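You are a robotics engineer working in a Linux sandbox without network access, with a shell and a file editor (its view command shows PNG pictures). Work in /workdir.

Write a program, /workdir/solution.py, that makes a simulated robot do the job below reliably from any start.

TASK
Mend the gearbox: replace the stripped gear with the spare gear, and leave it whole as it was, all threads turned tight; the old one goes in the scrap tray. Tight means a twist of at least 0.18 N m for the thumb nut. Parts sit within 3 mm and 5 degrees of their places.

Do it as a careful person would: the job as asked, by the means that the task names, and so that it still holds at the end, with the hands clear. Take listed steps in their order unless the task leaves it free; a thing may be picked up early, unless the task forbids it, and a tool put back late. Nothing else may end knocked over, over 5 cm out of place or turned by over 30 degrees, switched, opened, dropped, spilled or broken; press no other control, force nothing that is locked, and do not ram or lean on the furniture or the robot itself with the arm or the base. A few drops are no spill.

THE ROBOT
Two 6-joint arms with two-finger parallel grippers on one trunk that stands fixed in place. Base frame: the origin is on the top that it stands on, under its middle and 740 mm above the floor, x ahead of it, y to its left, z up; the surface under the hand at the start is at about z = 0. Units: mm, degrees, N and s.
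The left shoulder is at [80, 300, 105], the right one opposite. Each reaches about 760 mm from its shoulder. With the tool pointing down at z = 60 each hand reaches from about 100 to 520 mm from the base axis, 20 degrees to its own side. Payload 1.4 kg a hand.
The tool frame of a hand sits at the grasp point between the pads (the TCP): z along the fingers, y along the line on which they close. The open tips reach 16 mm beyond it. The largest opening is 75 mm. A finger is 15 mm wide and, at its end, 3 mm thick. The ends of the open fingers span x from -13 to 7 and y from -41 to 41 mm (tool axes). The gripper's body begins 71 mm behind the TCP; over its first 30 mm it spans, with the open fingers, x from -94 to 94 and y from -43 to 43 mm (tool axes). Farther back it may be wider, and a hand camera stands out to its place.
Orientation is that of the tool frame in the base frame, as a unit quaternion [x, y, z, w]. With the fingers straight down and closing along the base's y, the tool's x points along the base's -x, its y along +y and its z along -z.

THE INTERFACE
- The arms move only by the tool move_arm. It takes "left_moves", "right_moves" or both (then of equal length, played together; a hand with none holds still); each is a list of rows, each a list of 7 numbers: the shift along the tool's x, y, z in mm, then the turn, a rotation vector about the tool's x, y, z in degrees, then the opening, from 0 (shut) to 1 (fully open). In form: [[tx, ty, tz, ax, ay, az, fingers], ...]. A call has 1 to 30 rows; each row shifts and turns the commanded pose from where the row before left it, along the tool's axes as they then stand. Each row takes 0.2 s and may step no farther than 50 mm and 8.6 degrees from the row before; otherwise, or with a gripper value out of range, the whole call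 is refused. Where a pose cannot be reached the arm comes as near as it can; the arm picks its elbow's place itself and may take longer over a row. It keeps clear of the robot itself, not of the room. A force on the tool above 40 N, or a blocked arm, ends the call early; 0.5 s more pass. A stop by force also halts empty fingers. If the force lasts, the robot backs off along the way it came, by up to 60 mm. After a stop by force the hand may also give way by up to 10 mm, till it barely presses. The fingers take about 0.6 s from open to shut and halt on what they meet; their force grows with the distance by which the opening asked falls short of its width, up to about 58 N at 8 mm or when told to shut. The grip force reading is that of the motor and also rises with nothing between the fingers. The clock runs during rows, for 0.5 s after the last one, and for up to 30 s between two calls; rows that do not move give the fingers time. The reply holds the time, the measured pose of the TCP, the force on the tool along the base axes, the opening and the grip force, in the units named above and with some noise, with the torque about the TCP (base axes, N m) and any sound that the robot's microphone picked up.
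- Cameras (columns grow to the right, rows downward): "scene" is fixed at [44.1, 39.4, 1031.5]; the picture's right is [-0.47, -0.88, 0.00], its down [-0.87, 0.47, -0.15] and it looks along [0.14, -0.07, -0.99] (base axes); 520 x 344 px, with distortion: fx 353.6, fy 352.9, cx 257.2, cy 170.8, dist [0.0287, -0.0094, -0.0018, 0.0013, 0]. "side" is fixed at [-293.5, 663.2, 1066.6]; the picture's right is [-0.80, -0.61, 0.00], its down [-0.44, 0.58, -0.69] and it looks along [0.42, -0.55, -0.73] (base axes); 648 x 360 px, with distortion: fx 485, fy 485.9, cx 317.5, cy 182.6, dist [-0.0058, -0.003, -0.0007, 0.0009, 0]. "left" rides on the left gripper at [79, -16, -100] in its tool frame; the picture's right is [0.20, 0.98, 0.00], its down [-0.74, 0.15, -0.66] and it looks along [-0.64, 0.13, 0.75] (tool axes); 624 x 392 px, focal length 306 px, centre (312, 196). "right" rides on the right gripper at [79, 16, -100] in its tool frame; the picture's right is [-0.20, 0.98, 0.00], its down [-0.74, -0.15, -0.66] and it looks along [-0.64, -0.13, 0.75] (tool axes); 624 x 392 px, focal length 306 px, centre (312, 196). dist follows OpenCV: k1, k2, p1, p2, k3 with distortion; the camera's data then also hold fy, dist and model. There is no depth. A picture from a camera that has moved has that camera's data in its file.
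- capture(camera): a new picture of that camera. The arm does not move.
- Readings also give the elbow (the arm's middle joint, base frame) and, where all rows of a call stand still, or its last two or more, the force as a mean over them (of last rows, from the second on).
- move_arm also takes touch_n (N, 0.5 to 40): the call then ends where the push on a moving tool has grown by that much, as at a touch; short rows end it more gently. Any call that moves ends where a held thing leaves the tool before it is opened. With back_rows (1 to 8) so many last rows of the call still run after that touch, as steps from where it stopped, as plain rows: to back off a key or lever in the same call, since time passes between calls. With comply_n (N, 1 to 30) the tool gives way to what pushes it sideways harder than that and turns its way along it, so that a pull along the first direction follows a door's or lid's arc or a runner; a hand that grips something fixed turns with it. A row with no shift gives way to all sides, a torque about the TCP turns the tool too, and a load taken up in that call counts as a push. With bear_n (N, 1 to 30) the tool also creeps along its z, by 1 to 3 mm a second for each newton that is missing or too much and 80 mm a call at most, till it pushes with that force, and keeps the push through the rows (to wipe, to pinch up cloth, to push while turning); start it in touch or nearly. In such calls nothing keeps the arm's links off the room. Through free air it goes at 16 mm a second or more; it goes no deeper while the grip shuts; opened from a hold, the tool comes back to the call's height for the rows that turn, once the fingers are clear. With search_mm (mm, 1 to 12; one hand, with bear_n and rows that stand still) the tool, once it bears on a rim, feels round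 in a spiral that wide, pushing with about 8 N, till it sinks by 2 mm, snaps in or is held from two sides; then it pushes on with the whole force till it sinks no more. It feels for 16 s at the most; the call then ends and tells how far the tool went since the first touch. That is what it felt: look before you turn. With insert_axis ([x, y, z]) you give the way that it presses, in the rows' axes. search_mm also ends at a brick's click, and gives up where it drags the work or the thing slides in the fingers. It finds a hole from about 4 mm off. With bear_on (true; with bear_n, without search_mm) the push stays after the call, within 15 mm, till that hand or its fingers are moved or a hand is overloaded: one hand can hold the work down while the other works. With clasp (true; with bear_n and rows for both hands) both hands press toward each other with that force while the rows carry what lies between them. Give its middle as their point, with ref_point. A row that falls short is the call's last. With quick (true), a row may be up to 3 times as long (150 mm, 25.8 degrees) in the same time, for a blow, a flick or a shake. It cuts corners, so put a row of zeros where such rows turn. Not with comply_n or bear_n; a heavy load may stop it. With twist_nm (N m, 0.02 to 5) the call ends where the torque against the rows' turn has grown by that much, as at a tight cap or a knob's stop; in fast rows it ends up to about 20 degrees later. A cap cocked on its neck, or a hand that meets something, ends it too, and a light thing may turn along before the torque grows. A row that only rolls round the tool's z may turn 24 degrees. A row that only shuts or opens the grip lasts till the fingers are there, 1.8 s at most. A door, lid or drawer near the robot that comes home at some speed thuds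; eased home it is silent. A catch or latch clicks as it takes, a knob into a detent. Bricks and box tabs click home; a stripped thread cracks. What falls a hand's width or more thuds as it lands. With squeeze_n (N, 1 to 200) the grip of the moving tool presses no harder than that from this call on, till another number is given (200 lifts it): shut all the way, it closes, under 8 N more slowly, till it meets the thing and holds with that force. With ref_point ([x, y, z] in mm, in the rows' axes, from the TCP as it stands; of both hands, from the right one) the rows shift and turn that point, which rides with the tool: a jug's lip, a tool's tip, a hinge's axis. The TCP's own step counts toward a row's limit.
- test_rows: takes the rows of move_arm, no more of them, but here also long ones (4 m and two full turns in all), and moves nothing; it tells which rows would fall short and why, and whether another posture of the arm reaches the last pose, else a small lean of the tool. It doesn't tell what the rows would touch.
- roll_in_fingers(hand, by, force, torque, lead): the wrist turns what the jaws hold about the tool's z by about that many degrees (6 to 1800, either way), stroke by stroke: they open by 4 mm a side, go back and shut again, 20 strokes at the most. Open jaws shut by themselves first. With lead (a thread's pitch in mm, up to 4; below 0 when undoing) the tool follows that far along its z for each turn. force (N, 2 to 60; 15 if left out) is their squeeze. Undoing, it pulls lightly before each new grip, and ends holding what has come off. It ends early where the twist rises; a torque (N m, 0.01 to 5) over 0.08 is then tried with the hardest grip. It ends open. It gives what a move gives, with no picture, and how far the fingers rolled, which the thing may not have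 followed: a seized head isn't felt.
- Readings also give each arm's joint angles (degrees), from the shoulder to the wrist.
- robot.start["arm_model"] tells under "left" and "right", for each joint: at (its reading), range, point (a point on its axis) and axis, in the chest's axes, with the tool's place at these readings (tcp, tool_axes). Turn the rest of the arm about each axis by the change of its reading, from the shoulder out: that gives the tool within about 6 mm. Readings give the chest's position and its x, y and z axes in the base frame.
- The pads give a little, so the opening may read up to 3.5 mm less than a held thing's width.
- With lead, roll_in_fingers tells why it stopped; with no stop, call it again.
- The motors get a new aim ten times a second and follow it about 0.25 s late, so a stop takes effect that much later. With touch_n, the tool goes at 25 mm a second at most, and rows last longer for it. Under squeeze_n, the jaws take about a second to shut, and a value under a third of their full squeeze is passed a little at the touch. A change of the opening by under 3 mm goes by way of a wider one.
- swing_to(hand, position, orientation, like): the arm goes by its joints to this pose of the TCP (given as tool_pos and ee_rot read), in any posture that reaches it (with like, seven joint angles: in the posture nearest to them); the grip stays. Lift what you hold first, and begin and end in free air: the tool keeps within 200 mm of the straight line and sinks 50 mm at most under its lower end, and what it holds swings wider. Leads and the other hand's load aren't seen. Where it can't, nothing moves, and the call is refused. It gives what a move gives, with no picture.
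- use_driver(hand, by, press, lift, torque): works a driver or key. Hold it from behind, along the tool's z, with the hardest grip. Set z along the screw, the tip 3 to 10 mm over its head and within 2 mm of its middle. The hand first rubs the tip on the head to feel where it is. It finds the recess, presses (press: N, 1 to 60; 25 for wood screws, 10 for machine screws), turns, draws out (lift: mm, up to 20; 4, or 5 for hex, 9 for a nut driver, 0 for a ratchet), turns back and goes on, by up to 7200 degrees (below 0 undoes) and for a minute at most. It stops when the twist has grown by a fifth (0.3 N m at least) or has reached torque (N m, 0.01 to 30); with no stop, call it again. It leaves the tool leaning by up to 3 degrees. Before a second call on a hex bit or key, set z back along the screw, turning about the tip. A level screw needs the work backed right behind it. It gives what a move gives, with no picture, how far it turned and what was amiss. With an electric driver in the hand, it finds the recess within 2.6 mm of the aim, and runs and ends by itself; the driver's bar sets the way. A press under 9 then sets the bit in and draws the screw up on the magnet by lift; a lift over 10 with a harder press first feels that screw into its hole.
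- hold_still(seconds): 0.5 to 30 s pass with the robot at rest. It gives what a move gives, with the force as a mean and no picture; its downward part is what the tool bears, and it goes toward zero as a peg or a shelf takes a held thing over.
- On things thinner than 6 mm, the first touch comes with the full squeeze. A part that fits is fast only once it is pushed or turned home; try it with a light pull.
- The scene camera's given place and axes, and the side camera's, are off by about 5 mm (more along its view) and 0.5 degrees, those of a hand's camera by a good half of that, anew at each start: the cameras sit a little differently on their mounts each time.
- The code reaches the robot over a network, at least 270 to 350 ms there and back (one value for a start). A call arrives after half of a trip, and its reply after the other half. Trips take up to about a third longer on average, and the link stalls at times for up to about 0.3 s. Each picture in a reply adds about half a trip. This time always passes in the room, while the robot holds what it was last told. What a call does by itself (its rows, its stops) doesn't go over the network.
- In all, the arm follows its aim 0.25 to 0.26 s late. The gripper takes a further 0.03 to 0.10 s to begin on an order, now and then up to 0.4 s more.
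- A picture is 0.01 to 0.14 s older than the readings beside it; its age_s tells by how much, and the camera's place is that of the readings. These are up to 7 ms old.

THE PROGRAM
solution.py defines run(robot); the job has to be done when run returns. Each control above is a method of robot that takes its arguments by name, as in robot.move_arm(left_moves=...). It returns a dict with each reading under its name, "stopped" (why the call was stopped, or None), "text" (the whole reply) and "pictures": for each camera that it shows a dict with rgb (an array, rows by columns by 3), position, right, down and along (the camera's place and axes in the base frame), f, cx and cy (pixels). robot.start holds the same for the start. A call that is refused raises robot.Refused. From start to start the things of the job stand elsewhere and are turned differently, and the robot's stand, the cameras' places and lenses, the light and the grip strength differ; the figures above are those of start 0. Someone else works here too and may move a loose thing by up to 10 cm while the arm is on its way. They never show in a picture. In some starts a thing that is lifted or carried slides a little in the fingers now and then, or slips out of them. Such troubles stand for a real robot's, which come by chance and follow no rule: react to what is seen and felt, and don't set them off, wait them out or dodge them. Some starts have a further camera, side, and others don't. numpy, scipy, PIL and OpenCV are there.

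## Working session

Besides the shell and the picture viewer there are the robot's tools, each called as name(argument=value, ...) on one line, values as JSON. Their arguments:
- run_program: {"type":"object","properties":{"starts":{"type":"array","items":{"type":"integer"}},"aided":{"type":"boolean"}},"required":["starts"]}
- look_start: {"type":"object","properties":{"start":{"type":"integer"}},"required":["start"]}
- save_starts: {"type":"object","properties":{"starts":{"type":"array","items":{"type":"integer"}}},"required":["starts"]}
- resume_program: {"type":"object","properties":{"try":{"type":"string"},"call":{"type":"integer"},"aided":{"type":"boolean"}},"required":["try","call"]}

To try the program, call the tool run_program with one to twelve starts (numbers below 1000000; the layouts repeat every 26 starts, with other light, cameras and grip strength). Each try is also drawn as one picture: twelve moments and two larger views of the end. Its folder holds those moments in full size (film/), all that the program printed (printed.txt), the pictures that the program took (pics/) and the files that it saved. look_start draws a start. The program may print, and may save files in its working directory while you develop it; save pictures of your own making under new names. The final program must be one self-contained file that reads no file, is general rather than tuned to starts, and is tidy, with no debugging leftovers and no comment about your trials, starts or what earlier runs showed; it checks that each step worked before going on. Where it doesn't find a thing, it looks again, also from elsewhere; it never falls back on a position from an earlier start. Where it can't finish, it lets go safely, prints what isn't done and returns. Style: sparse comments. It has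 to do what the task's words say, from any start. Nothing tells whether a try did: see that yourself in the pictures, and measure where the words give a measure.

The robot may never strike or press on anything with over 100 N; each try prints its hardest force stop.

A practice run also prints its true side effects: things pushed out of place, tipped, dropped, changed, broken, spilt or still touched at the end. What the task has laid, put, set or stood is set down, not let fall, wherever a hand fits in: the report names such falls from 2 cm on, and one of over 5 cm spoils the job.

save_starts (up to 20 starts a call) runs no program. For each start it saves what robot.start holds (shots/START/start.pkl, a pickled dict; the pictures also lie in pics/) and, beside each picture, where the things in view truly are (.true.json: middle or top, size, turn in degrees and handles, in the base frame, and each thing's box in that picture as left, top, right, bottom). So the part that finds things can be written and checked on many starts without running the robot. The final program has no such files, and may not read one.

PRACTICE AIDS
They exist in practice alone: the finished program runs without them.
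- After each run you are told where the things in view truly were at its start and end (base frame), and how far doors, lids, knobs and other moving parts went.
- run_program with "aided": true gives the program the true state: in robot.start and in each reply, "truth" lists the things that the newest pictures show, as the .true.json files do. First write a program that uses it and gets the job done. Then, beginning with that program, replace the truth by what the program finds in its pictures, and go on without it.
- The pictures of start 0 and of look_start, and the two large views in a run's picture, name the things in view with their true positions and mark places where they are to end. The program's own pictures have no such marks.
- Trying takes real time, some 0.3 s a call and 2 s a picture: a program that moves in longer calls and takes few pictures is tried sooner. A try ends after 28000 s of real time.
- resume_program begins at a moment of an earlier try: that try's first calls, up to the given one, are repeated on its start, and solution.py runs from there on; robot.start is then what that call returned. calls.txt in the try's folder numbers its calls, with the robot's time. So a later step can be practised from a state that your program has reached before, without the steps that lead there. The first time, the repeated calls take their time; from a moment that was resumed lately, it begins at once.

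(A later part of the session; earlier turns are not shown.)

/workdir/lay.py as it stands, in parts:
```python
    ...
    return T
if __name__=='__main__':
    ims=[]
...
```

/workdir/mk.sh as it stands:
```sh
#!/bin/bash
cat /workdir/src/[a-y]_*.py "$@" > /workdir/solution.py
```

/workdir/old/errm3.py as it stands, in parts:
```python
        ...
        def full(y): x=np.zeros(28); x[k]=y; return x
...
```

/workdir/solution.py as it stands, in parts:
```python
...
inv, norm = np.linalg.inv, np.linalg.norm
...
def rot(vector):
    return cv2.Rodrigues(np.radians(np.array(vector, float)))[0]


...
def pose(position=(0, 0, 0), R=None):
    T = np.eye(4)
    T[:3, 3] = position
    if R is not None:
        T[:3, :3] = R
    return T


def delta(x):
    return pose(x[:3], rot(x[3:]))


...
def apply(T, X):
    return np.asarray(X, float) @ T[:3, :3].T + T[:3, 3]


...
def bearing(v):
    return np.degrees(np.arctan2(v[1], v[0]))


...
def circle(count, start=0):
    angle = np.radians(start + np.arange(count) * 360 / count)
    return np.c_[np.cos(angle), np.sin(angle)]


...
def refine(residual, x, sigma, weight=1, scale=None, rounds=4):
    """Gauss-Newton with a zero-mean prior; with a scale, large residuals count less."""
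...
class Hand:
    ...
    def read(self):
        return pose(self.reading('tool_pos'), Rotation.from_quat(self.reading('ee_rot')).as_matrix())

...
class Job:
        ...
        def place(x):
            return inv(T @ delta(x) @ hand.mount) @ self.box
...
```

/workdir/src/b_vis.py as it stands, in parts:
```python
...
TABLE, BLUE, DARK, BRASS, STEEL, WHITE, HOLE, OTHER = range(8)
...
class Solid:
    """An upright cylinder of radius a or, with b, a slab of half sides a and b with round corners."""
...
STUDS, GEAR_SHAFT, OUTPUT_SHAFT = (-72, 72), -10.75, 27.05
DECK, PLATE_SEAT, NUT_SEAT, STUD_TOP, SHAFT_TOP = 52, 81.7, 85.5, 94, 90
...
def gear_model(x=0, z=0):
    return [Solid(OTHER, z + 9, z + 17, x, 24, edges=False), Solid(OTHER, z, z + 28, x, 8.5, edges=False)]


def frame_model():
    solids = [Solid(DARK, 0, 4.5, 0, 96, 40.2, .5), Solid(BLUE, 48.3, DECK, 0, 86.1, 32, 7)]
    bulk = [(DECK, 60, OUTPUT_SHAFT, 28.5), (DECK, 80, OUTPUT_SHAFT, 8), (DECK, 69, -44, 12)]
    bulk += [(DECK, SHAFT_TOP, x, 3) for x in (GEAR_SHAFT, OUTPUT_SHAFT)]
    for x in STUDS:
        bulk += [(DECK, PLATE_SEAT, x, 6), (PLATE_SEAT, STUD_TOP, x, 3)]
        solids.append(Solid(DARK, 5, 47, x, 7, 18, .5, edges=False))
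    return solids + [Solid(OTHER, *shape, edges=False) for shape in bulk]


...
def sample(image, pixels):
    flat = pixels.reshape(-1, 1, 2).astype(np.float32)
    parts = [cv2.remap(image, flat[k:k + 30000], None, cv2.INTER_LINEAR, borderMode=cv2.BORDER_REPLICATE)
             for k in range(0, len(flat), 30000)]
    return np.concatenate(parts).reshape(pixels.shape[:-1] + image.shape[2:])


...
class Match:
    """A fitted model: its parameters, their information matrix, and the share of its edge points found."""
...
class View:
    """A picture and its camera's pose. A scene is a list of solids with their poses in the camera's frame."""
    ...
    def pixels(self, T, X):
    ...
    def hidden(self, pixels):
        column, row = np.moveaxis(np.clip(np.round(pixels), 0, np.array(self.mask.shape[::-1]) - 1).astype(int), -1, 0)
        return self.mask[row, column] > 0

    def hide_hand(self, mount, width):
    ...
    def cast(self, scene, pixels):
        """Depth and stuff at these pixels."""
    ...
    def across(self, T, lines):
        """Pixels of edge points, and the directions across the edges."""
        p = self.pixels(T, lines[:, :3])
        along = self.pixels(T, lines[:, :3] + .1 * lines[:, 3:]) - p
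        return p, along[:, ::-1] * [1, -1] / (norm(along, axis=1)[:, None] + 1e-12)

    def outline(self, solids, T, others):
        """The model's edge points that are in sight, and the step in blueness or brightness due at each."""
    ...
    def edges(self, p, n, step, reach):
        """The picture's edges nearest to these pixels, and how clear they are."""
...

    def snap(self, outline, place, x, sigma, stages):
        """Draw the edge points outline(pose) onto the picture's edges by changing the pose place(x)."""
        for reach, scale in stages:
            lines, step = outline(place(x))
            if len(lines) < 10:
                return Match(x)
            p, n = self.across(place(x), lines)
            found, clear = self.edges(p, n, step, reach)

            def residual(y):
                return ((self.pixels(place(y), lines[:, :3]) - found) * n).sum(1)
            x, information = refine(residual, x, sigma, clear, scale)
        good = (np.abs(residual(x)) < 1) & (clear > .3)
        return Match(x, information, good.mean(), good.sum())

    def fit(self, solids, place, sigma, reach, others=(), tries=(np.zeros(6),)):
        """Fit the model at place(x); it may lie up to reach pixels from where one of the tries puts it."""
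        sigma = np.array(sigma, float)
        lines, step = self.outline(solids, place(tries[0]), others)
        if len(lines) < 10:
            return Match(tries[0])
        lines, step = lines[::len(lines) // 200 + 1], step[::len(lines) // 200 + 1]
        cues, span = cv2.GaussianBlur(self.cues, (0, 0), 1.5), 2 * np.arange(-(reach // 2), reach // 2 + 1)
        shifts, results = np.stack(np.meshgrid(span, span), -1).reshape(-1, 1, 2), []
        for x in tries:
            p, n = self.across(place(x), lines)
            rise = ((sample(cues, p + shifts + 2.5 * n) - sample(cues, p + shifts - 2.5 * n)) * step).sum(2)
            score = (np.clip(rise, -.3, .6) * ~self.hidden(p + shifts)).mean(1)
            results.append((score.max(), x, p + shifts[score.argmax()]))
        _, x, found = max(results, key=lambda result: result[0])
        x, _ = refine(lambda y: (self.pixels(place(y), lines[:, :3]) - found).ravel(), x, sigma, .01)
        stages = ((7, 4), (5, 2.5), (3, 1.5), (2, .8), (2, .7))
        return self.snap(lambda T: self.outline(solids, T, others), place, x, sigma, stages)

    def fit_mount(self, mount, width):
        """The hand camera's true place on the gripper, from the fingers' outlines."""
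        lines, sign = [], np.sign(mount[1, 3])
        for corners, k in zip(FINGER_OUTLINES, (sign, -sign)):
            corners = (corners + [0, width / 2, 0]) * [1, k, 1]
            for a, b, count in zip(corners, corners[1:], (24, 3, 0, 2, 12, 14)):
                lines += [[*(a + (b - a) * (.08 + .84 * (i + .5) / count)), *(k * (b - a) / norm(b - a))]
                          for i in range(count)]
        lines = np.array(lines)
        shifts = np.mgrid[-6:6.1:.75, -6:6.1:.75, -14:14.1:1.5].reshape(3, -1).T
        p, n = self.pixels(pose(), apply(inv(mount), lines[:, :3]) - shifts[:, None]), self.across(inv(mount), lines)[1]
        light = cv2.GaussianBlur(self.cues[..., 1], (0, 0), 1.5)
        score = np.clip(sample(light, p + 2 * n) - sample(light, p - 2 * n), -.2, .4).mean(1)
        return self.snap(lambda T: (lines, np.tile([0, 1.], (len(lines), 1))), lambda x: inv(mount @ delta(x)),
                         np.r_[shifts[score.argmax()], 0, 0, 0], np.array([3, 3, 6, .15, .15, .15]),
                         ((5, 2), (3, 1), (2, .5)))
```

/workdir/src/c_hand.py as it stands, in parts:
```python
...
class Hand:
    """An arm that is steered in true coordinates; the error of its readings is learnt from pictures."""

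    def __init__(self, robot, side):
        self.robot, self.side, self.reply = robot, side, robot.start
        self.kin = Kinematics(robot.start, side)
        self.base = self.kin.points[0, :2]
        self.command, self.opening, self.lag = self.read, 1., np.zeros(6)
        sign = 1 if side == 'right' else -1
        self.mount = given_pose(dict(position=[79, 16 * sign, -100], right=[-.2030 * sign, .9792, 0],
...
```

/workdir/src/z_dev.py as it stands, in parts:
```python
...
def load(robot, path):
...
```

```bash
cd /workdir; head -100 runs/010_start0/printed.txt | cut -c1-200; cat > lg.py <<'EOF'
import pickle, cv2, numpy as np
def log(run):
    L = pickle.load(open(f'/workdir/runs/{run}/log.pkl','rb'))
    for e in L:
        for p in e['r'].get('pictures', {}).values(): p['rgb'] = cv2.imdecode(p['rgb'], 1)
    return L
def pics(L): return {e['call']: e for e in L if e['name']=='capture'}
def pic(e): return e['r']['pictures'][e['kw']['camera']]
def sheet(ims, cols, name='v/a.png', labels=None):
    h=max(i.shape[0] for i in ims); w=max(i.shape[1] for i in ims); rows=-(-len(ims)//cols)
    out=np.zeros((rows*h, cols*w,3),np.uint8)
    for k,i in enumerate(ims):
        out[k//cols*h:k//cols*h+i.shape[0], k%cols*w:k%cols*w+i.shape[1]]=i[:,:,::-1]
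        if labels: cv2.putText(out,str(labels[k]),(k%cols*w+4,k//cols*h+16),0,.55,(0,0,255),2)
    cv2.imwrite('/workdir/'+name,out)
if __name__=='__main__':
    import sys
    P=pics(log(sys.argv[1]))
    if len(sys.argv)==2: print([(k,e['where'][-3:]) for k,e in P.items()])
    else: 
        ks=[int(k) for k in sys.argv[2:]]; sheet([pic(P[k])['rgb'] for k in ks], 3 if len(ks)>4 else 2, labels=ks)
EOF
python3 lg.py 010_start0 | cut -c1-3000;  python3 lg.py 010_start0 149 158 162 176 178 186 190 200 202
```

```text
[3 7s] mount True [  79.71   16.01 -104.54]
[7 13s] sight 0.92 301 [-0.53 -7.6  -0.62  1.63  3.15 -2.55]
[9 18s] sight 0.94 314 [ 2.77 -0.22  0.64 -0.39 -0.16 -0.25]
[12 27s] sight 0.87 203 [0.95 3.11 1.45 0.09 0.33 0.25]
[15 35s] sight 0.91 292 [-0.24 -0.36 -0.7   0.16 -0.   -0.43]
[17 38s] settle 1.30 [-0.05 -0.09  0.04 -0.1  -0.09  0.02]
[18 40s] close_on thumb nut 24.2 40.8 [ 1.72 -0.09 16.98]
[19 44s] stroke [-1.05 -0.33  1.93] [1.6, 3.0, -1.4] -0.06
[22 49s] settle 1.07 [ 0.01 -0.13  0.09 -0.12 -0.07  0.11]
[23 51s] close_on thumb nut 23.7 40.2 [ 1.59  0.02 17.32]
[24 55s] stroke [-1.27 -0.66  2.07] [0.2, -1.5, -5.3] -0.03
[28 62s] settle 0.83 [-0.01 -0.2   0.11 -0.12 -0.07  0.08]
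[29 63s] close_on thumb nut 23.9 40.0 [ 2.81 -0.07 16.99]
[30 67s] stroke [-0.34 -0.92  1.94] [-1.1, -0.1, -2.9] -0.1
[33 73s] settle 1.09 [ 0.03 -0.2   0.06 -0.04 -0.05  0.11]
[34 74s] close_on thumb nut 24.1 40.6 [ 2.22  0.42 16.83]
[35 78s] stroke [-0.98 -1.19  2.28] [-1.1, -0.2, -4.8] -0.07
[38 84s] settle 0.99 [ 0.03 -0.29  0.16 -0.08 -0.07  0.15]
[39 86s] close_on thumb nut 23.6 40.5 [ 1.67  0.18 16.94]
[40 90s] stroke [-1.47 -0.59  2.61] [-0.2, 0.7, -4.1] -0.04
[43 95s] settle 0.48 [ 0.03 -0.33  0.24 -0.15 -0.06  0.16]
[44 97s] close_on thumb nut 23.8 40.6 [ 1.09  0.3  17.34]
[45 101s] stroke [-2.19 -0.28  2.33] [0.7, -0.1, -5.0] 0.0
[48 106s] settle 0.54 [ 0.02 -0.4   0.35 -0.25 -0.09  0.16]
[49 108s] close_on thumb nut 24.3 40.2 [ 1.22  0.32 16.62]
[50 112s] stroke [-1.26 -0.6   2.39] [-0.3, 0.2, -3.9] -0.04
[54 118s] settle 1.09 [ 0.01 -0.33  0.2  -0.23 -0.07  0.15]
[55 120s] close_on thumb nut 24.5 40.1 [ 1.42  0.02 17.21]
[56 124s] stroke [-1.17 -0.25  2.55] [1.2, -0.2, -4.8] 0.03
[59 129s] settle 0.55 [-0.02 -0.35  0.22 -0.21 -0.1   0.2 ]
[60 131s] close_on thumb nut 23.9 40.0 [ 1.96  0.11 16.78]
[61 135s] stroke [-0.96 -0.88  2.08] [-1.4, -0.1, -4.1] -0.06
[65 141s] settle 0.67 [-0.07 -0.33  0.19 -0.14 -0.12  0.1 ]
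[66 143s] close_on thumb nut 24.5 39.8 [ 1.81  0.02 16.94]
[67 147s] stroke [-0.94 -1.25  5.7 ] [0.9, 0.2, -1.9] 0.01
[69 148s] sight 0.85 143 [-0.45 -0.23  0.05  0.17  0.37  0.15]
[69 148s] measure thumb nut 0.95 36 [ 0.27 -0.64 -0.55 -0.1   0.2  -0.  ] [279.43 -65.11 108.61] tilt 0.2 ([280.0, -65.0, 115.0], -58.0, 0)
[72 156s] measure thumb nut 0.85 35 [ 0.1   0.05 -0.26 -0.09  0.22  0.  ] [ 373.44 -402.53   28.6 ] tilt 0.5 ([374.0, -403.0, 37.0], 127.0, 1)
[79 168s] sight 0.91 177 [-0.54  0.19 -1.36 -0.43  0.26  0.01]
[80 170s] settle 0.84 [ 0.04 -0.09  0.12 -0.14 -0.05  0.1 ]
[81 171s] close_on thumb nut 24.4 40.1 [ 1.14  0.07 16.42]
[82 175s] stroke [-0.95 -1.35  2.54] [-0.2, 0.4, -6.9] -0.03
[86 182s] settle 0.68 [-0.06 -0.11  0.1  -0.1  -0.11 -0.04]
[87 183s] close_on thumb nut 24.4 40.6 [ 2.17 -0.03 16.61]
[88 187s] stroke [-0.02 -1.86  2.4 ] [1.6, 1.3, -6.9] -0.07
[91 193s] settle 0.75 [-0.04 -0.14  0.12 -0.09 -0.05 -0.01]
[92 194s] close_on thumb nut 23.6 40.5 [ 1.08 -0.24 17.14]
[93 198s] stroke [ 0.03 -1.11  2.43] [2.1, 0.1, -4.4] -0.05
[97 205s] settle 0.55 [-0.09 -0.17  0.12 -0.02 -0.08 -0.03]
[98 207s] close_on thumb nut 24.3 40.2 [ 1.6  -0.05 16.76]
[99 210s] stroke [-0.42 -1.56  2.36] [0.4, 0.0, -7.5] -0.06
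[102 216s] settle 0.53 [-0.09 -0.22  0.12  0.02 -0.08  0.02]
[103 217s] close_on thumb nut 24.2 40.7 [ 1.71  0.11 16.97]
[104 221s] stroke [-0.06 -1.7   2.22] [2.3, 0.5, -4.3] -0.08
[108 228s] settle 1.31 [-0.07 -0.25  0.18  0.07 -0.03  0.01]
[109 230s] close_on thumb nut 23.6 39.6 [ 2.05  0.01 17.21]
[110 233s] stroke [-0.17 -1.71  2.59] [1.6, 1.1, -4.6] -0.04
[114 240s] settle 0.66 [-0.03 -0.32  0.24  0.08  0.07  0.11]
[115 242s] close_on thumb nut 24.3 40.3 [ 2.56 -0.23 17.9 ]
[116 245s] stroke [ 0.19 -1.61  2.37] [2.2, 0.5, -4.6] -0.06
[119 251s] settle 0.27 [-0.04 -0.3   0.25  0.08  0.04  0.09]
[120 253s] close_on thumb nut 24.4 40.7 [ 1.88 -0.28 17.39]
[121 257s] stroke [ 0.04 -1.77  2.29] [0.6, 0.3, -6.1] -0.08
[124 262s] settle 0.70 [-0.04 -0.3   0.27  0.07 -0.01  0.1 ]
[125 264s] close_on thumb nut 23.6 40.2 [ 2.   -0.52 17.14]
[126 268s] stroke [ 0.22 -1.68  2.33] [1.9, -1.5, -6.2] -0.04
[129 273s] settle 0.55 [-0.1  -0.29  0.28  0.07 -0.06  0.01]
[130 275s] close_on thumb nut 23.8 40.2 [ 0.7  -0.3  17.04]
[131 279s] stroke [-2.88 -2.2   6.83] [-0.1, 0.1, -1.7] -0.04
[133 280s] sight 0.92 262 [-1.16  1.37  1.04  0.17  0.03  0.01]
[133 280s] measure thumb nut 0.78 28 [ 0.43 -0.32 -0.53  0.06  0.29  0.  ] [ 276.32 -210.27  109.26] tilt 0.3 ([277.0, -210.0, 116.0], -56.0, 0)
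[135 287s] measure thumb nut 0.82 32 [ 0.16 -0.01 -0.27 -0.03  0.04  0.  ] [ 321.2  -451.6    26.15] tilt 0.5 ([325.0, -450.0, 34.0], 143.0, 1)
[140 293s] == saved nuts
[142 298s] sight 0.94 298 [-1.42 -0.59 -0.47  0.05  0.48  0.08]
[143 300s] settle 0.63 [-0.05 -0.24  0.32 -0.06  0.01  0.01]
[144 301s] settle 0.37 [-0.05 -0.19  0.33 -0.13  0.01 -0.  ]
[145 301s] sight 0.93 302 [-0.33 -0.07 -0.04 -0.04  0.14  0.  ]
[145 301s] settle 0.20 [-0.05 -0.16  0.33 -0.18  0.02 -0.01]
[146 303s] close_on bearing plate 17.1 39.3 [ 1.88  0.04 20.45]
[147 303s] sight 0.90 131 [ 0.33  0.19  0.21  0.02 -0.03 -0.11]
[149 307s] sight 0.90 128 [ 0.05  0.55  0.34  0.04 -0.17 -0.2 ]
[149 307s] measure bearing plate 0.97 153 [ 0.52  0.28  0.24  0.52  0.17 -0.14] [ 279.89 -126.64  101.4 ] tilt 0.4 ([280.0, -137.0, 107.0], -90.0, 0)
[151 313s] measure bearing plate 0.94 190 [ 0.02 -0.01  0.01  0.17  0.03  0.03] [ 200.23 -469.78   26.8 ] tilt 1.0 ([195.0, -476.0, 32.0], -142.0, 1)
[156 319s] == saved plate
[158 325s] sight 0.96 124 [ 1.08 -0.62 -0.34 -0.01 -0.02  0.15]
[160 329s] sight 0.99 77 [-0.01 -0.37  0.35  0.01  0.03  0.08]
[162 335s] sight 0.95 158 [ 0.94  0.73 -0.72  0.11 -0.03 -0.19]
[164 340s] sight 0.95 127 [ 0.02 -1.38 -0.1   0.08 -0.01  0.2 ]
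[168 344s] settle 1.13 [-0.06 -0.09  0.1  -0.08 -0.05 -0.02]
[170 347s] settle 0.48 [-0.06 -0.02  0.09 -0.04 -0.06 -0.04]
[171 347s] sight 0.94 131 [-0.31  0.65  0.62 -0.01  0.23 -0.24]
[174 350s] settle 0.68 [-0.08 -0.2   0.26 -0.11 -0.07 -0.07]
[175 352s] close_on stripped gear 16.6 41.3 [ 0.64 -0.65 33.04]
[176 352s] sight 0.94 134 [-0.47  0.32  0.02  0.04 -0.16 -0.03]
[178 358s] sight 0.95 127 [-0.13  0.55  0.13 -0.01 -0.08 -0.07]
[184 368s] == saved old
[186 373s] sight 0.95 133 [ 0.85  0.11 -0.57 -0.11  0.05 -0.1 ]
[188 377s] sight 0.99 80 [ 1.24 -0.64  0.83  0.01  0.05  0.38]
[190 383s] sight 0.95 167 [ 0.9   0.81 -1.01  0.01 -0.1  -0.18]
[193 390s] settle 0.89 [-0.04 -0.07  0.17 -0.05 -0.07 -0.05]
[(3, ['<module>', 'run', 'find_mount']), (4, ['_run_code', '<module>', 'run']), (5, ['_run_code', '<module>', 'run']), (7, ['g', 'sight', 'look']), (9, ['g', 'sight', 'look']), (12, ['g', 'sight', 'look']), (15, ['g', 'sight', 'look']), (69, ['g', 'sight', 'look']), (72, ['run', 'put_down', 'look']), (75, ['run', 'put_down', 'look']), (77, ['run', 'put_down', 'look']), (79, ['g', 'sight', 'look']), (133, ['g', 'sight', 'look']), (135, ['run', 'put_down', 'look']), (138, ['run', 'put_down', 'look']), (140, ['run', 'put_down', 'look']), (142, ['g', 'sight', 'look']), (145, ['g', 'sight', 'look']), (147, ['g', 'sight', 'look']), (149, ['g', 'sight', 'look']), (151, ['run', 'put_down', 'look']), (154, ['run', 'put_down', 'look']), (156, ['run', 'put_down', 'look']), (158, ['g', 'sight', 'look']), (160, ['g', 'sight', 'look']), (162, ['g', 'sight', 'look']), (164, ['g', 'sight', 'look']), (171, ['g', 'sight', 'look']), (176, ['g', 'sight', 'look']), (178, ['g', 'sight', 'look']), (180, ['<module>', 'run', 'look']), (184, ['<module>', 'run', 'look']), (186, ['g', 'sight', 'look']),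 (188, ['g', 'sight', 'look']), (190, ['g', 'sight', 'look']), (192, ['run', 'fetch', 'look']), (194, ['run', 'fetch', 'look']), (197, ['run', 'fetch', 'look']), (200, ['run', 'fetch', 'look']), (202, ['run', 'fetch', 'look']), (204, ['g', 'sight', 'look'])]
```

View /workdir/v/a.png

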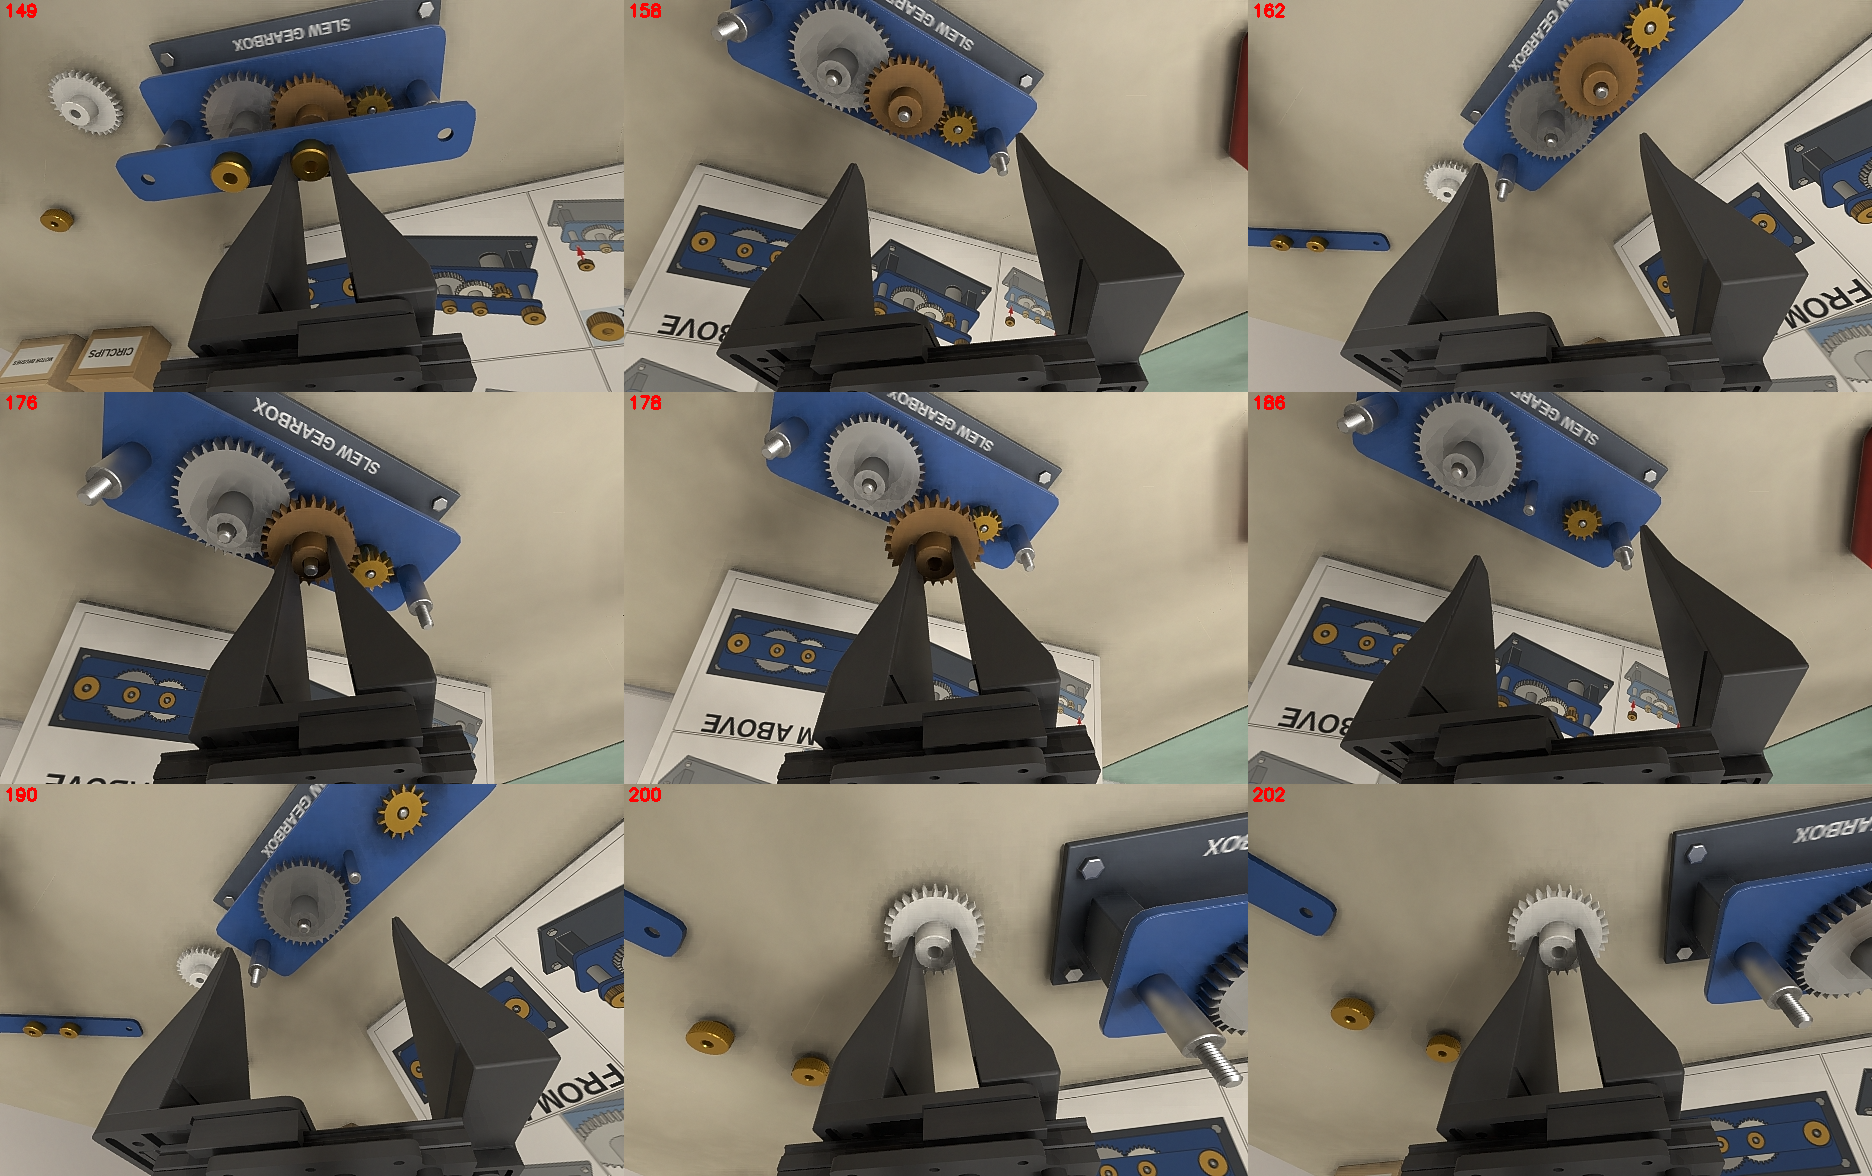

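```bash
cd /workdir; python3 - <<'EOF'
from lg import *
P=pics(log('010_start0'))
def crop(k,c,h=70,s=4): 
    im=pic(P[k])['rgb']; x,y=c; return cv2.resize(im[max(0,y-h):y+h,max(0,x-h):x+h],None,fx=s,fy=s,interpolation=cv2.INTER_CUBIC)
sheet([crop(192,(312,110)),crop(194,(312,130)),crop(197,(312,150)),crop(202,(312,150)),crop(204,(312,140)),crop(178,(312,150))],3)
EOF
```

```text
(no output)
```

View /workdir/v/a.png

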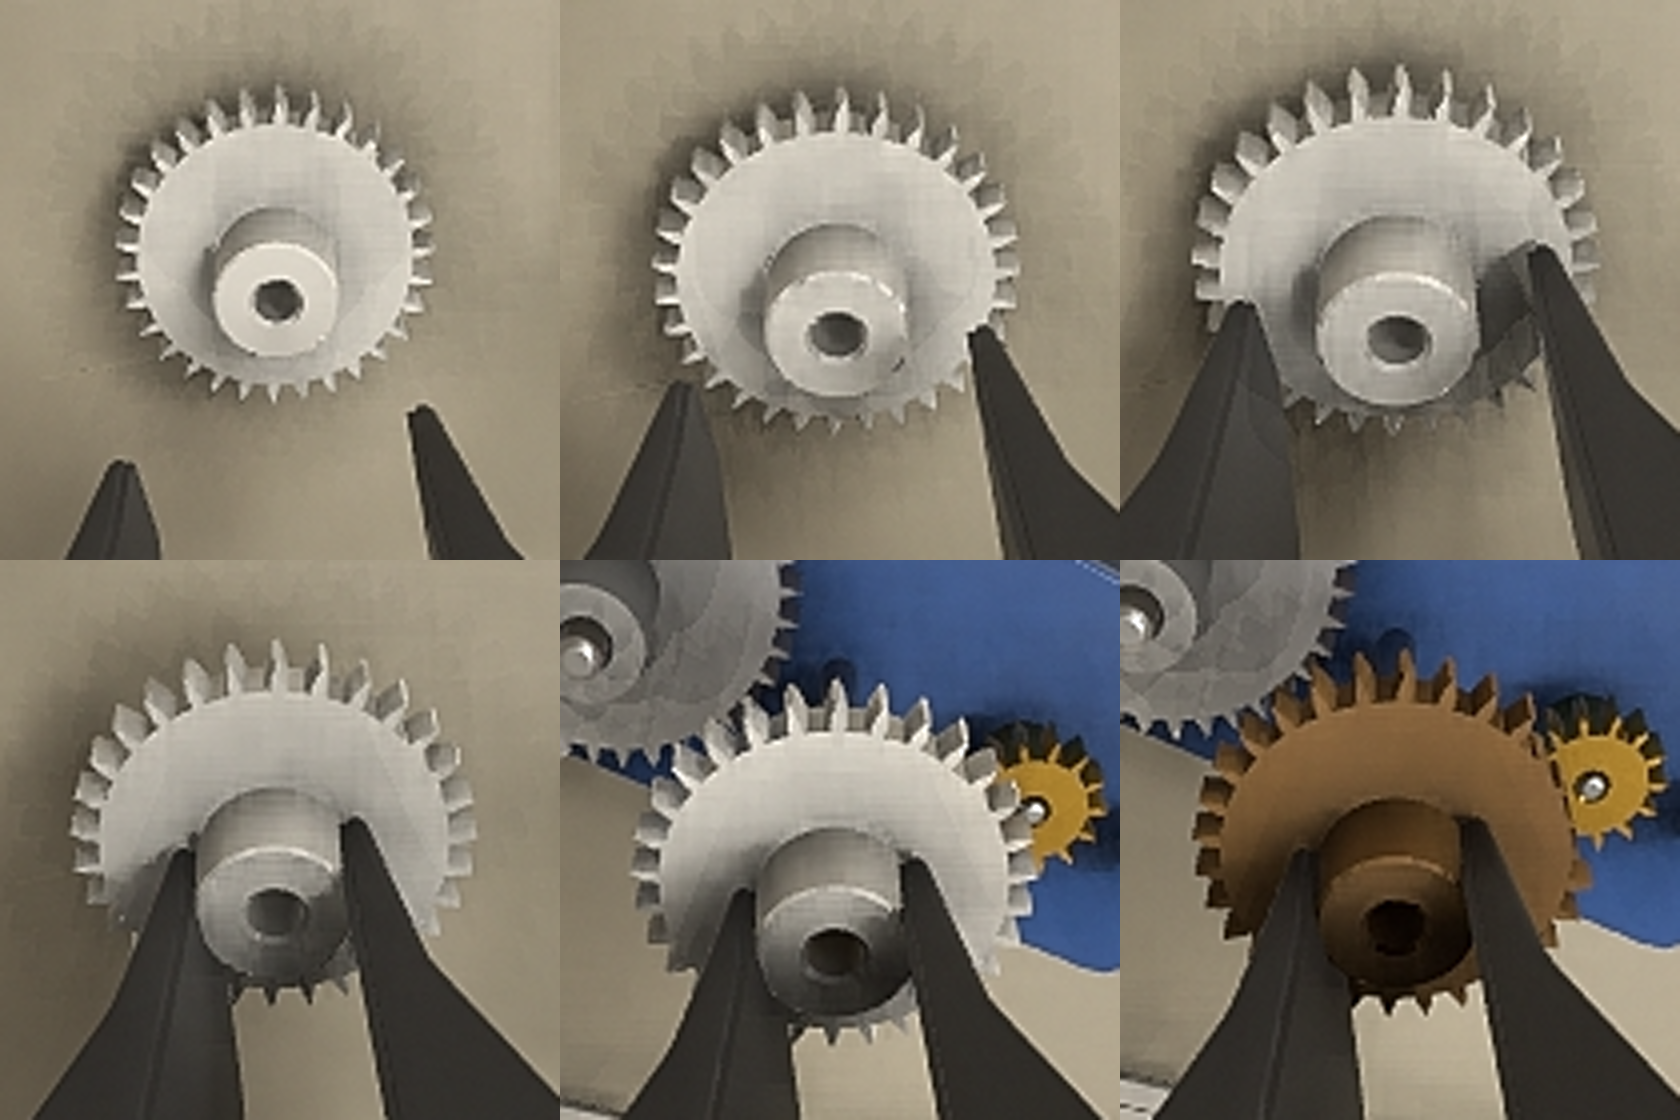

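```bash
cd /workdir; python3 - <<'EOF'
p='src/b_vis.py'; s=open(p).read()
a=s.index("    def snap(self"); b=s.index("    def fit(self")
s=s[:a]+'''    def roots(self, T, others, reach):
        """Like edges, for a gear's root circle: where the pattern of the teeth begins."""
        outward = circle(TEETH)
        lines = np.c_[ROOT * outward, np.full(TEETH, WHEEL_TOP), outward[:, ::-1] * [-1, 1], np.zeros(TEETH)]
        radii = ROOT + np.arange(-reach / 2 - 1.5, reach / 2 + 1.51, .125)
        around = circle(8 * TEETH)[(8 * np.arange(TEETH)[:, None] + np.arange(-7, 8)) % (8 * TEETH)]
        X = radii[:, None, None] * around[:, None]
        P = self.pixels(T, np.concatenate([X, np.full(X.shape[:-1] + (1,), WHEEL_TOP)], -1))
        colours = sample(self.rgb, P)
        wave = np.exp(1j * np.pi / 4 * np.arange(-7, 8)) * (8 - np.abs(np.arange(-7, 8))) / 32
        strength = norm(np.einsum('krac,a->krc', colours, wave), axis=2) / (norm(colours.mean((1, 2)), axis=1) + 20)[:, None]
        rise = strength[:, 12:] - strength[:, :-12] - .5 * strength[:, :-12]
        best = rise.argmax(1)[:, None] + np.arange(13)
        slope = np.clip(np.diff(np.take_along_axis(strength, best, 1)), 0, None) ** 2 + 1e-12
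        radius = (slope * (radii[best[:, 1:]] - .0625)).sum(1) / slope.sum(1)
        found = self.pixels(T, np.c_[radius[:, None] * outward, lines[:, 2]])
        depth = self.cast([([Solid(OTHER, WHEEL_TOP, 28, 0, 8.5)], T), *others], self.pixels(T, lines[:, :3]))[0]
        keep = (depth > apply(T, lines[:, :3])[:, 2]) & ~self.hidden(P[:, len(radii) // 2 - 8::8, 2:-2][:, :4]).any((1, 2))
        return lines[keep], found[keep], np.clip((rise.max(1) - .01) / .03, 0, 1)[keep]

    def trace(self, lines, step, T, reach):
        return (lines, *self.edges(*self.across(T, lines), step, reach))

    def snap(self, trace, place, x, sigma, stages):
        """Change the pose place(x) till the model's edge points lie where trace(pose, reach) finds them."""
        for reach, scale in stages:
            lines, found, clear = trace(place(x), reach)
            if len(lines) < 10:
                return Match(x)
            n = self.across(place(x), lines)[1]

            def residual(y):
                return ((self.pixels(place(y), lines[:, :3]) - found) * n).sum(1)
            x, information = refine(residual, x, sigma, clear, scale)
        good = (np.abs(residual(x)) < 1) & (clear > .3)
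        return Match(x, information, good.mean(), good.sum())

    def fit_gear(self, place, sigma, reach, others=(), tries=(np.zeros(6),)):
        def trace(T, span):
            bore = self.trace(*self.outline(GEAR_BORE, T, others), T, min(span, 4))
            return [np.concatenate(both) for both in zip(bore, self.roots(T, others, span))]
        stages = ((reach, reach / 2), (7, 3), (5, 2), (3, 1.2), (2, .8), (2, .7))
        return max((self.snap(trace, place, x, np.array(sigma, float), stages) for x in tries), key=lambda m: m.count)

'''+s[b:]
s=s.replace("return self.snap(lambda T: self.outline(solids, T, others), place, x, sigma, stages)","return self.snap(lambda T, span: self.trace(*self.outline(solids, T, others), T, span), place, x, sigma, stages)")
s=s.replace("""        return self.snap(lambda T: (lines, np.tile([0, 1.], (len(lines), 1))), lambda x: inv(mount @ delta(x)),""","""        step = np.tile([0, 1.], (len(lines), 1))
        return self.snap(lambda T, span: self.trace(lines, step, T, span), lambda x: inv(mount @ delta(x)),""")
s=s.replace("""def frame_model():""","""TEETH, ROOT, WHEEL_TOP = 30, 20.5, 17
GEAR_BORE = [Solid(WHITE, 0, 28, 0, 8.5, hole=3.2)]


def frame_model():""")
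s=s.replace("""    flat = pixels.reshape(-1, 1, 2).astype(np.float32)
    parts = [cv2.remap(image, flat[k:k + 30000], None, cv2.INTER_LINEAR, borderMode=cv2.BORDER_REPLICATE)
             for k in range(0, len(flat), 30000)]
    return np.concatenate(parts).reshape(pixels.shape[:-1] + image.shape[2:])""","""    count = pixels.size // 2
    grid = np.resize(pixels.astype(np.float32), (count // 512 + 1, 512, 2))
    values = cv2.remap(image, grid, None, cv2.INTER_LINEAR, borderMode=cv2.BORDER_REPLICATE)
    return values.reshape(grid.size // 2, -1)[:count].reshape(pixels.shape[:-1] + image.shape[2:])""")
open(p,'w').write(s)
EOF
./mk.sh; cat > t_gear.py <<'EOF'
from lg import *
import solution as S, time
from solution import *
np.set_printoptions(precision=2, suppress=True, linewidth=200)
P=pics(log('010_start0'))
def view(e):
    v=View(pic(e), e['tool']@e['mount']); v.hide_hand(e['mount'], e['width']); return v
ims=[]
for k in (158,160,162,164,171,176,178,192,194,197,200,202,204):
    e=P[k]; v=view(e)
    if k<=176:
        m=v.fit(frame_model(), lambda x: inv(v.place@delta(x))@e['box'], [3,3,3,.6,.6,.6], 10, [(gear_model(GEAR_SHAFT,DECK), inv(v.place)@e['box'])]); v.place=v.place@delta(m.x)
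        T=e['box']@pose([GEAR_SHAFT,0,DECK])
    elif e['held'] is not None: T=e['tool']@e['hold']
    else: T=pose([268,-291,0])
    T=pose(T[:3,3],rot([0,0,bearing(e['tool'][:2,1])-90]))
    pl=lambda x: inv(v.place)@T@delta(x)
    t=time.time(); m=v.fit_gear(pl,[3,3,3,2,2,.01],10); t=time.time()-t
    m2=v.fit_gear(pl,[3,3,3,.01,.01,.01],10)
    print(k, m.x, round(m.share,2), m.count, round(t,2), np.sqrt(np.diag(inv(m.information))), m2.x[:3], m2.count)
    c=v.pixels(pl(m.x),[0,0,17]).astype(int); c=np.maximum(c,65); im=cv2.resize(pic(e)['rgb'][c[1]-65:c[1]+65,c[0]-65:c[0]+65],None,fx=3,fy=3,interpolation=cv2.INTER_CUBIC)
    for lines,found,clear in (v.roots(pl(m.x),[],2), v.trace(*v.outline(GEAR_BORE,pl(m.x),[]),pl(m.x),2)):
        for p,q,w in zip(v.pixels(pl(m.x),lines[:,:3]),found,clear):
            cv2.circle(im,tuple(((p-c+65.5)*3).astype(int).tolist()),1,(0,0,255),-1); cv2.circle(im,tuple(((q-c+65.5)*3).astype(int).tolist()),1,(0,255,0) if w>.3 else (255,0,0),-1)
    ims.append(im)
sheet(ims,5)
EOF
python3 t_gear.py
```

```text
158 [-0.76  0.18  1.04  0.1  -0.12 -0.  ] 0.83 35 0.03 [0.75 0.51 1.21 1.3  1.22 0.01] [-0.8   0.16  1.06] 36
160 [-1.01  0.05  0.75 -0.3  -0.15 -0.  ] 0.86 36 0.03 [0.98 0.49 1.33 1.37 1.24 0.01] [-1.12  0.15  0.86] 37
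162 [-0.23 -0.12  0.52 -0.02 -0.24 -0.  ] 0.86 36 0.03 [0.68 0.43 1.12 1.37 1.2  0.01] [-0.34 -0.12  0.62] 36
164 [-0.75  0.18  0.68 -0.05  0.17 -0.  ] 0.76 29 0.03 [0.82 0.52 1.19 1.39 1.19 0.01] [-0.67  0.19  0.62] 29
171 [-0.67  0.2   0.21 -0.04  0.23 -0.  ] 0.83 25 0.03 [0.98 0.67 1.27 1.52 1.17 0.01] [-0.5   0.17  0.02] 24
176 [-0.82  0.48  0.74  0.07  0.05 -0.  ] 0.84 27 0.03 [0.83 0.48 1.   1.33 1.2  0.01] [-0.79  0.45  0.72] 27
178 [-1.33  0.22  0.85  0.17  0.42 -0.  ] 0.88 29 0.03 [0.85 0.52 1.1  1.3  1.29 0.01] [-1.21  0.16  1.01] 29
192 [-1.73 -0.49  0.06 -0.43  0.59 -0.  ] 0.98 41 0.03 [0.83 0.47 1.3  1.23 1.18 0.01] [-1.43 -0.39 -0.18] 41
194 [-1.84 -0.83  0.02  0.09  0.62 -0.  ] 1.0 38 0.03 [0.79 0.5  1.11 1.24 1.08 0.01] [-1.51 -0.88 -0.25] 38
197 [-2.3  -0.13  0.25  0.15  0.52 -0.  ] 0.97 30 0.03 [0.82 0.66 1.09 1.44 1.11 0.01] [-2.09 -0.18  0.29] 29
200 [-1.85 -0.15 -0.04 -0.34  0.54 -0.  ] 0.94 31 0.03 [0.82 0.49 1.02 1.28 1.31 0.01] [-1.68 -0.04  0.13] 31
202 [-1.7  -0.    0.23 -0.13  0.32 -0.  ] 0.94 31 0.03 [0.85 0.51 1.07 1.29 1.53 0.01] [-1.63  0.06  0.41] 29
204 [-1.98 -0.07  0.07  0.13  0.25 -0.  ] 0.88 29 0.03 [0.83 0.58 1.08 1.45 1.25 0.01] [-1.87 -0.11  0.06] 30
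```

View /workdir/v/a.png

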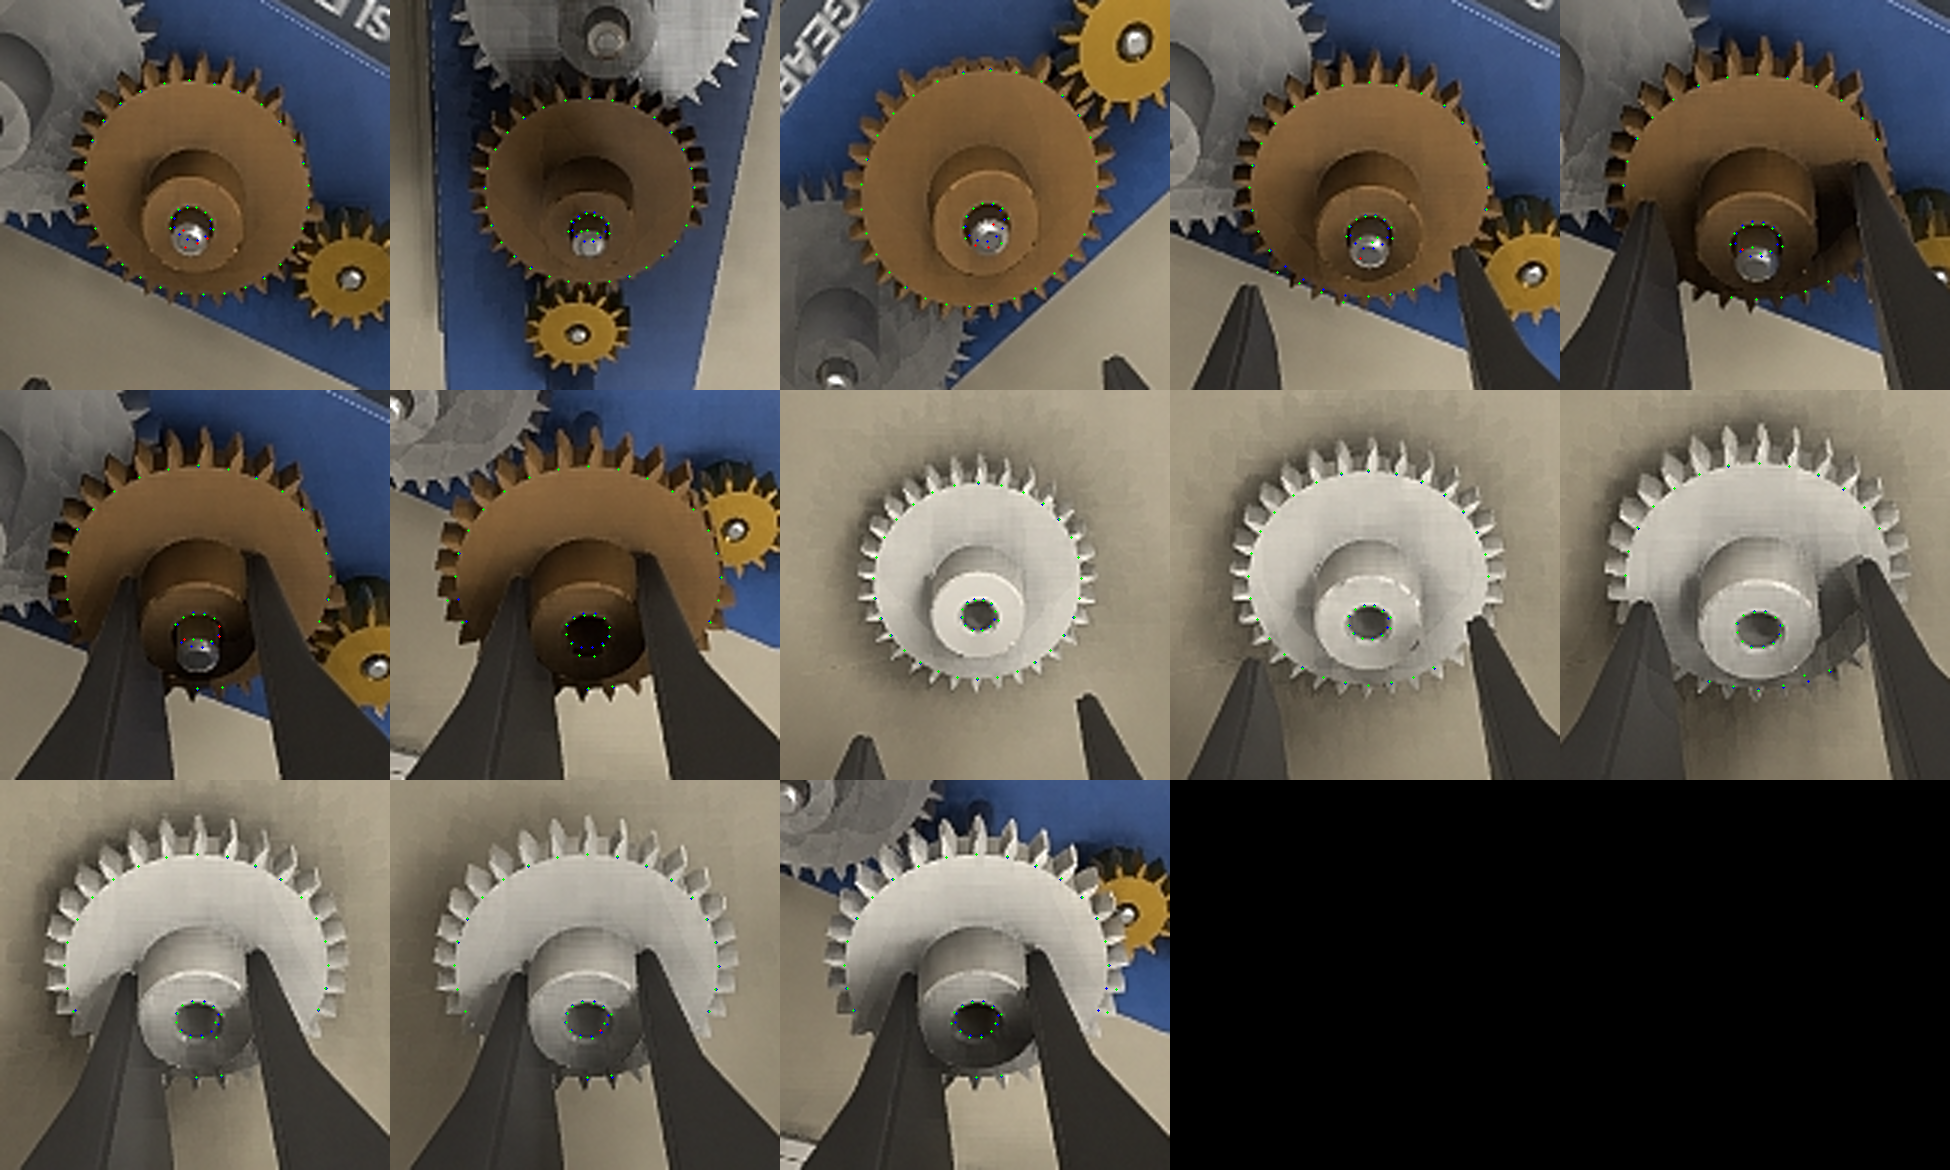

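```bash
cd /workdir; sed -i 's/TEETH, ROOT, WHEEL_TOP = 30, 20.5, 17/TEETH, ROOT, WHEEL_TOP = 30, 20.63, 17/' src/b_vis.py; ./mk.sh; cat > t_h.py <<'EOF'
from lg import *
from solution import *
P=pics(log('010_start0'))
def view(e):
    v=View(pic(e), e['tool']@e['mount']); v.hide_hand(e['mount'], e['width']); return v
ims=[]
for k,u,zs,r in ((186,GEAR_SHAFT,(84,86,88),2.5),(188,GEAR_SHAFT,(84,86,88),2.5),(176,OUTPUT_SHAFT,(84,86,88),2.5),(176,72,(81.7,92,94,96),3),(176,-72,(81.7,92,94,96),3),(190,72,(81.7,92,94,96),3)):
    e=P[k]; v=view(e); T=inv(v.place)@e['box']
    c=np.maximum(v.pixels(T,[u,0,85]).astype(int),30); im=cv2.resize(pic(e)['rgb'][c[1]-30:c[1]+30,c[0]-30:c[0]+30],None,fx=8,fy=8,interpolation=cv2.INTER_CUBIC)
    for z,col in zip(zs,((255,0,0),(0,255,0),(255,255,0),(0,255,255))):
        for p in v.pixels(T,np.c_[circle(16)*(6 if z<82 else r)+[u,0],np.full(16,z)]): cv2.circle(im,tuple(((p-c+30.5)*8).astype(int).tolist()),1,col,-1)
    ims.append(im)
sheet(ims,3)
EOF
python3 t_h.py
```

```text
(no output)
```

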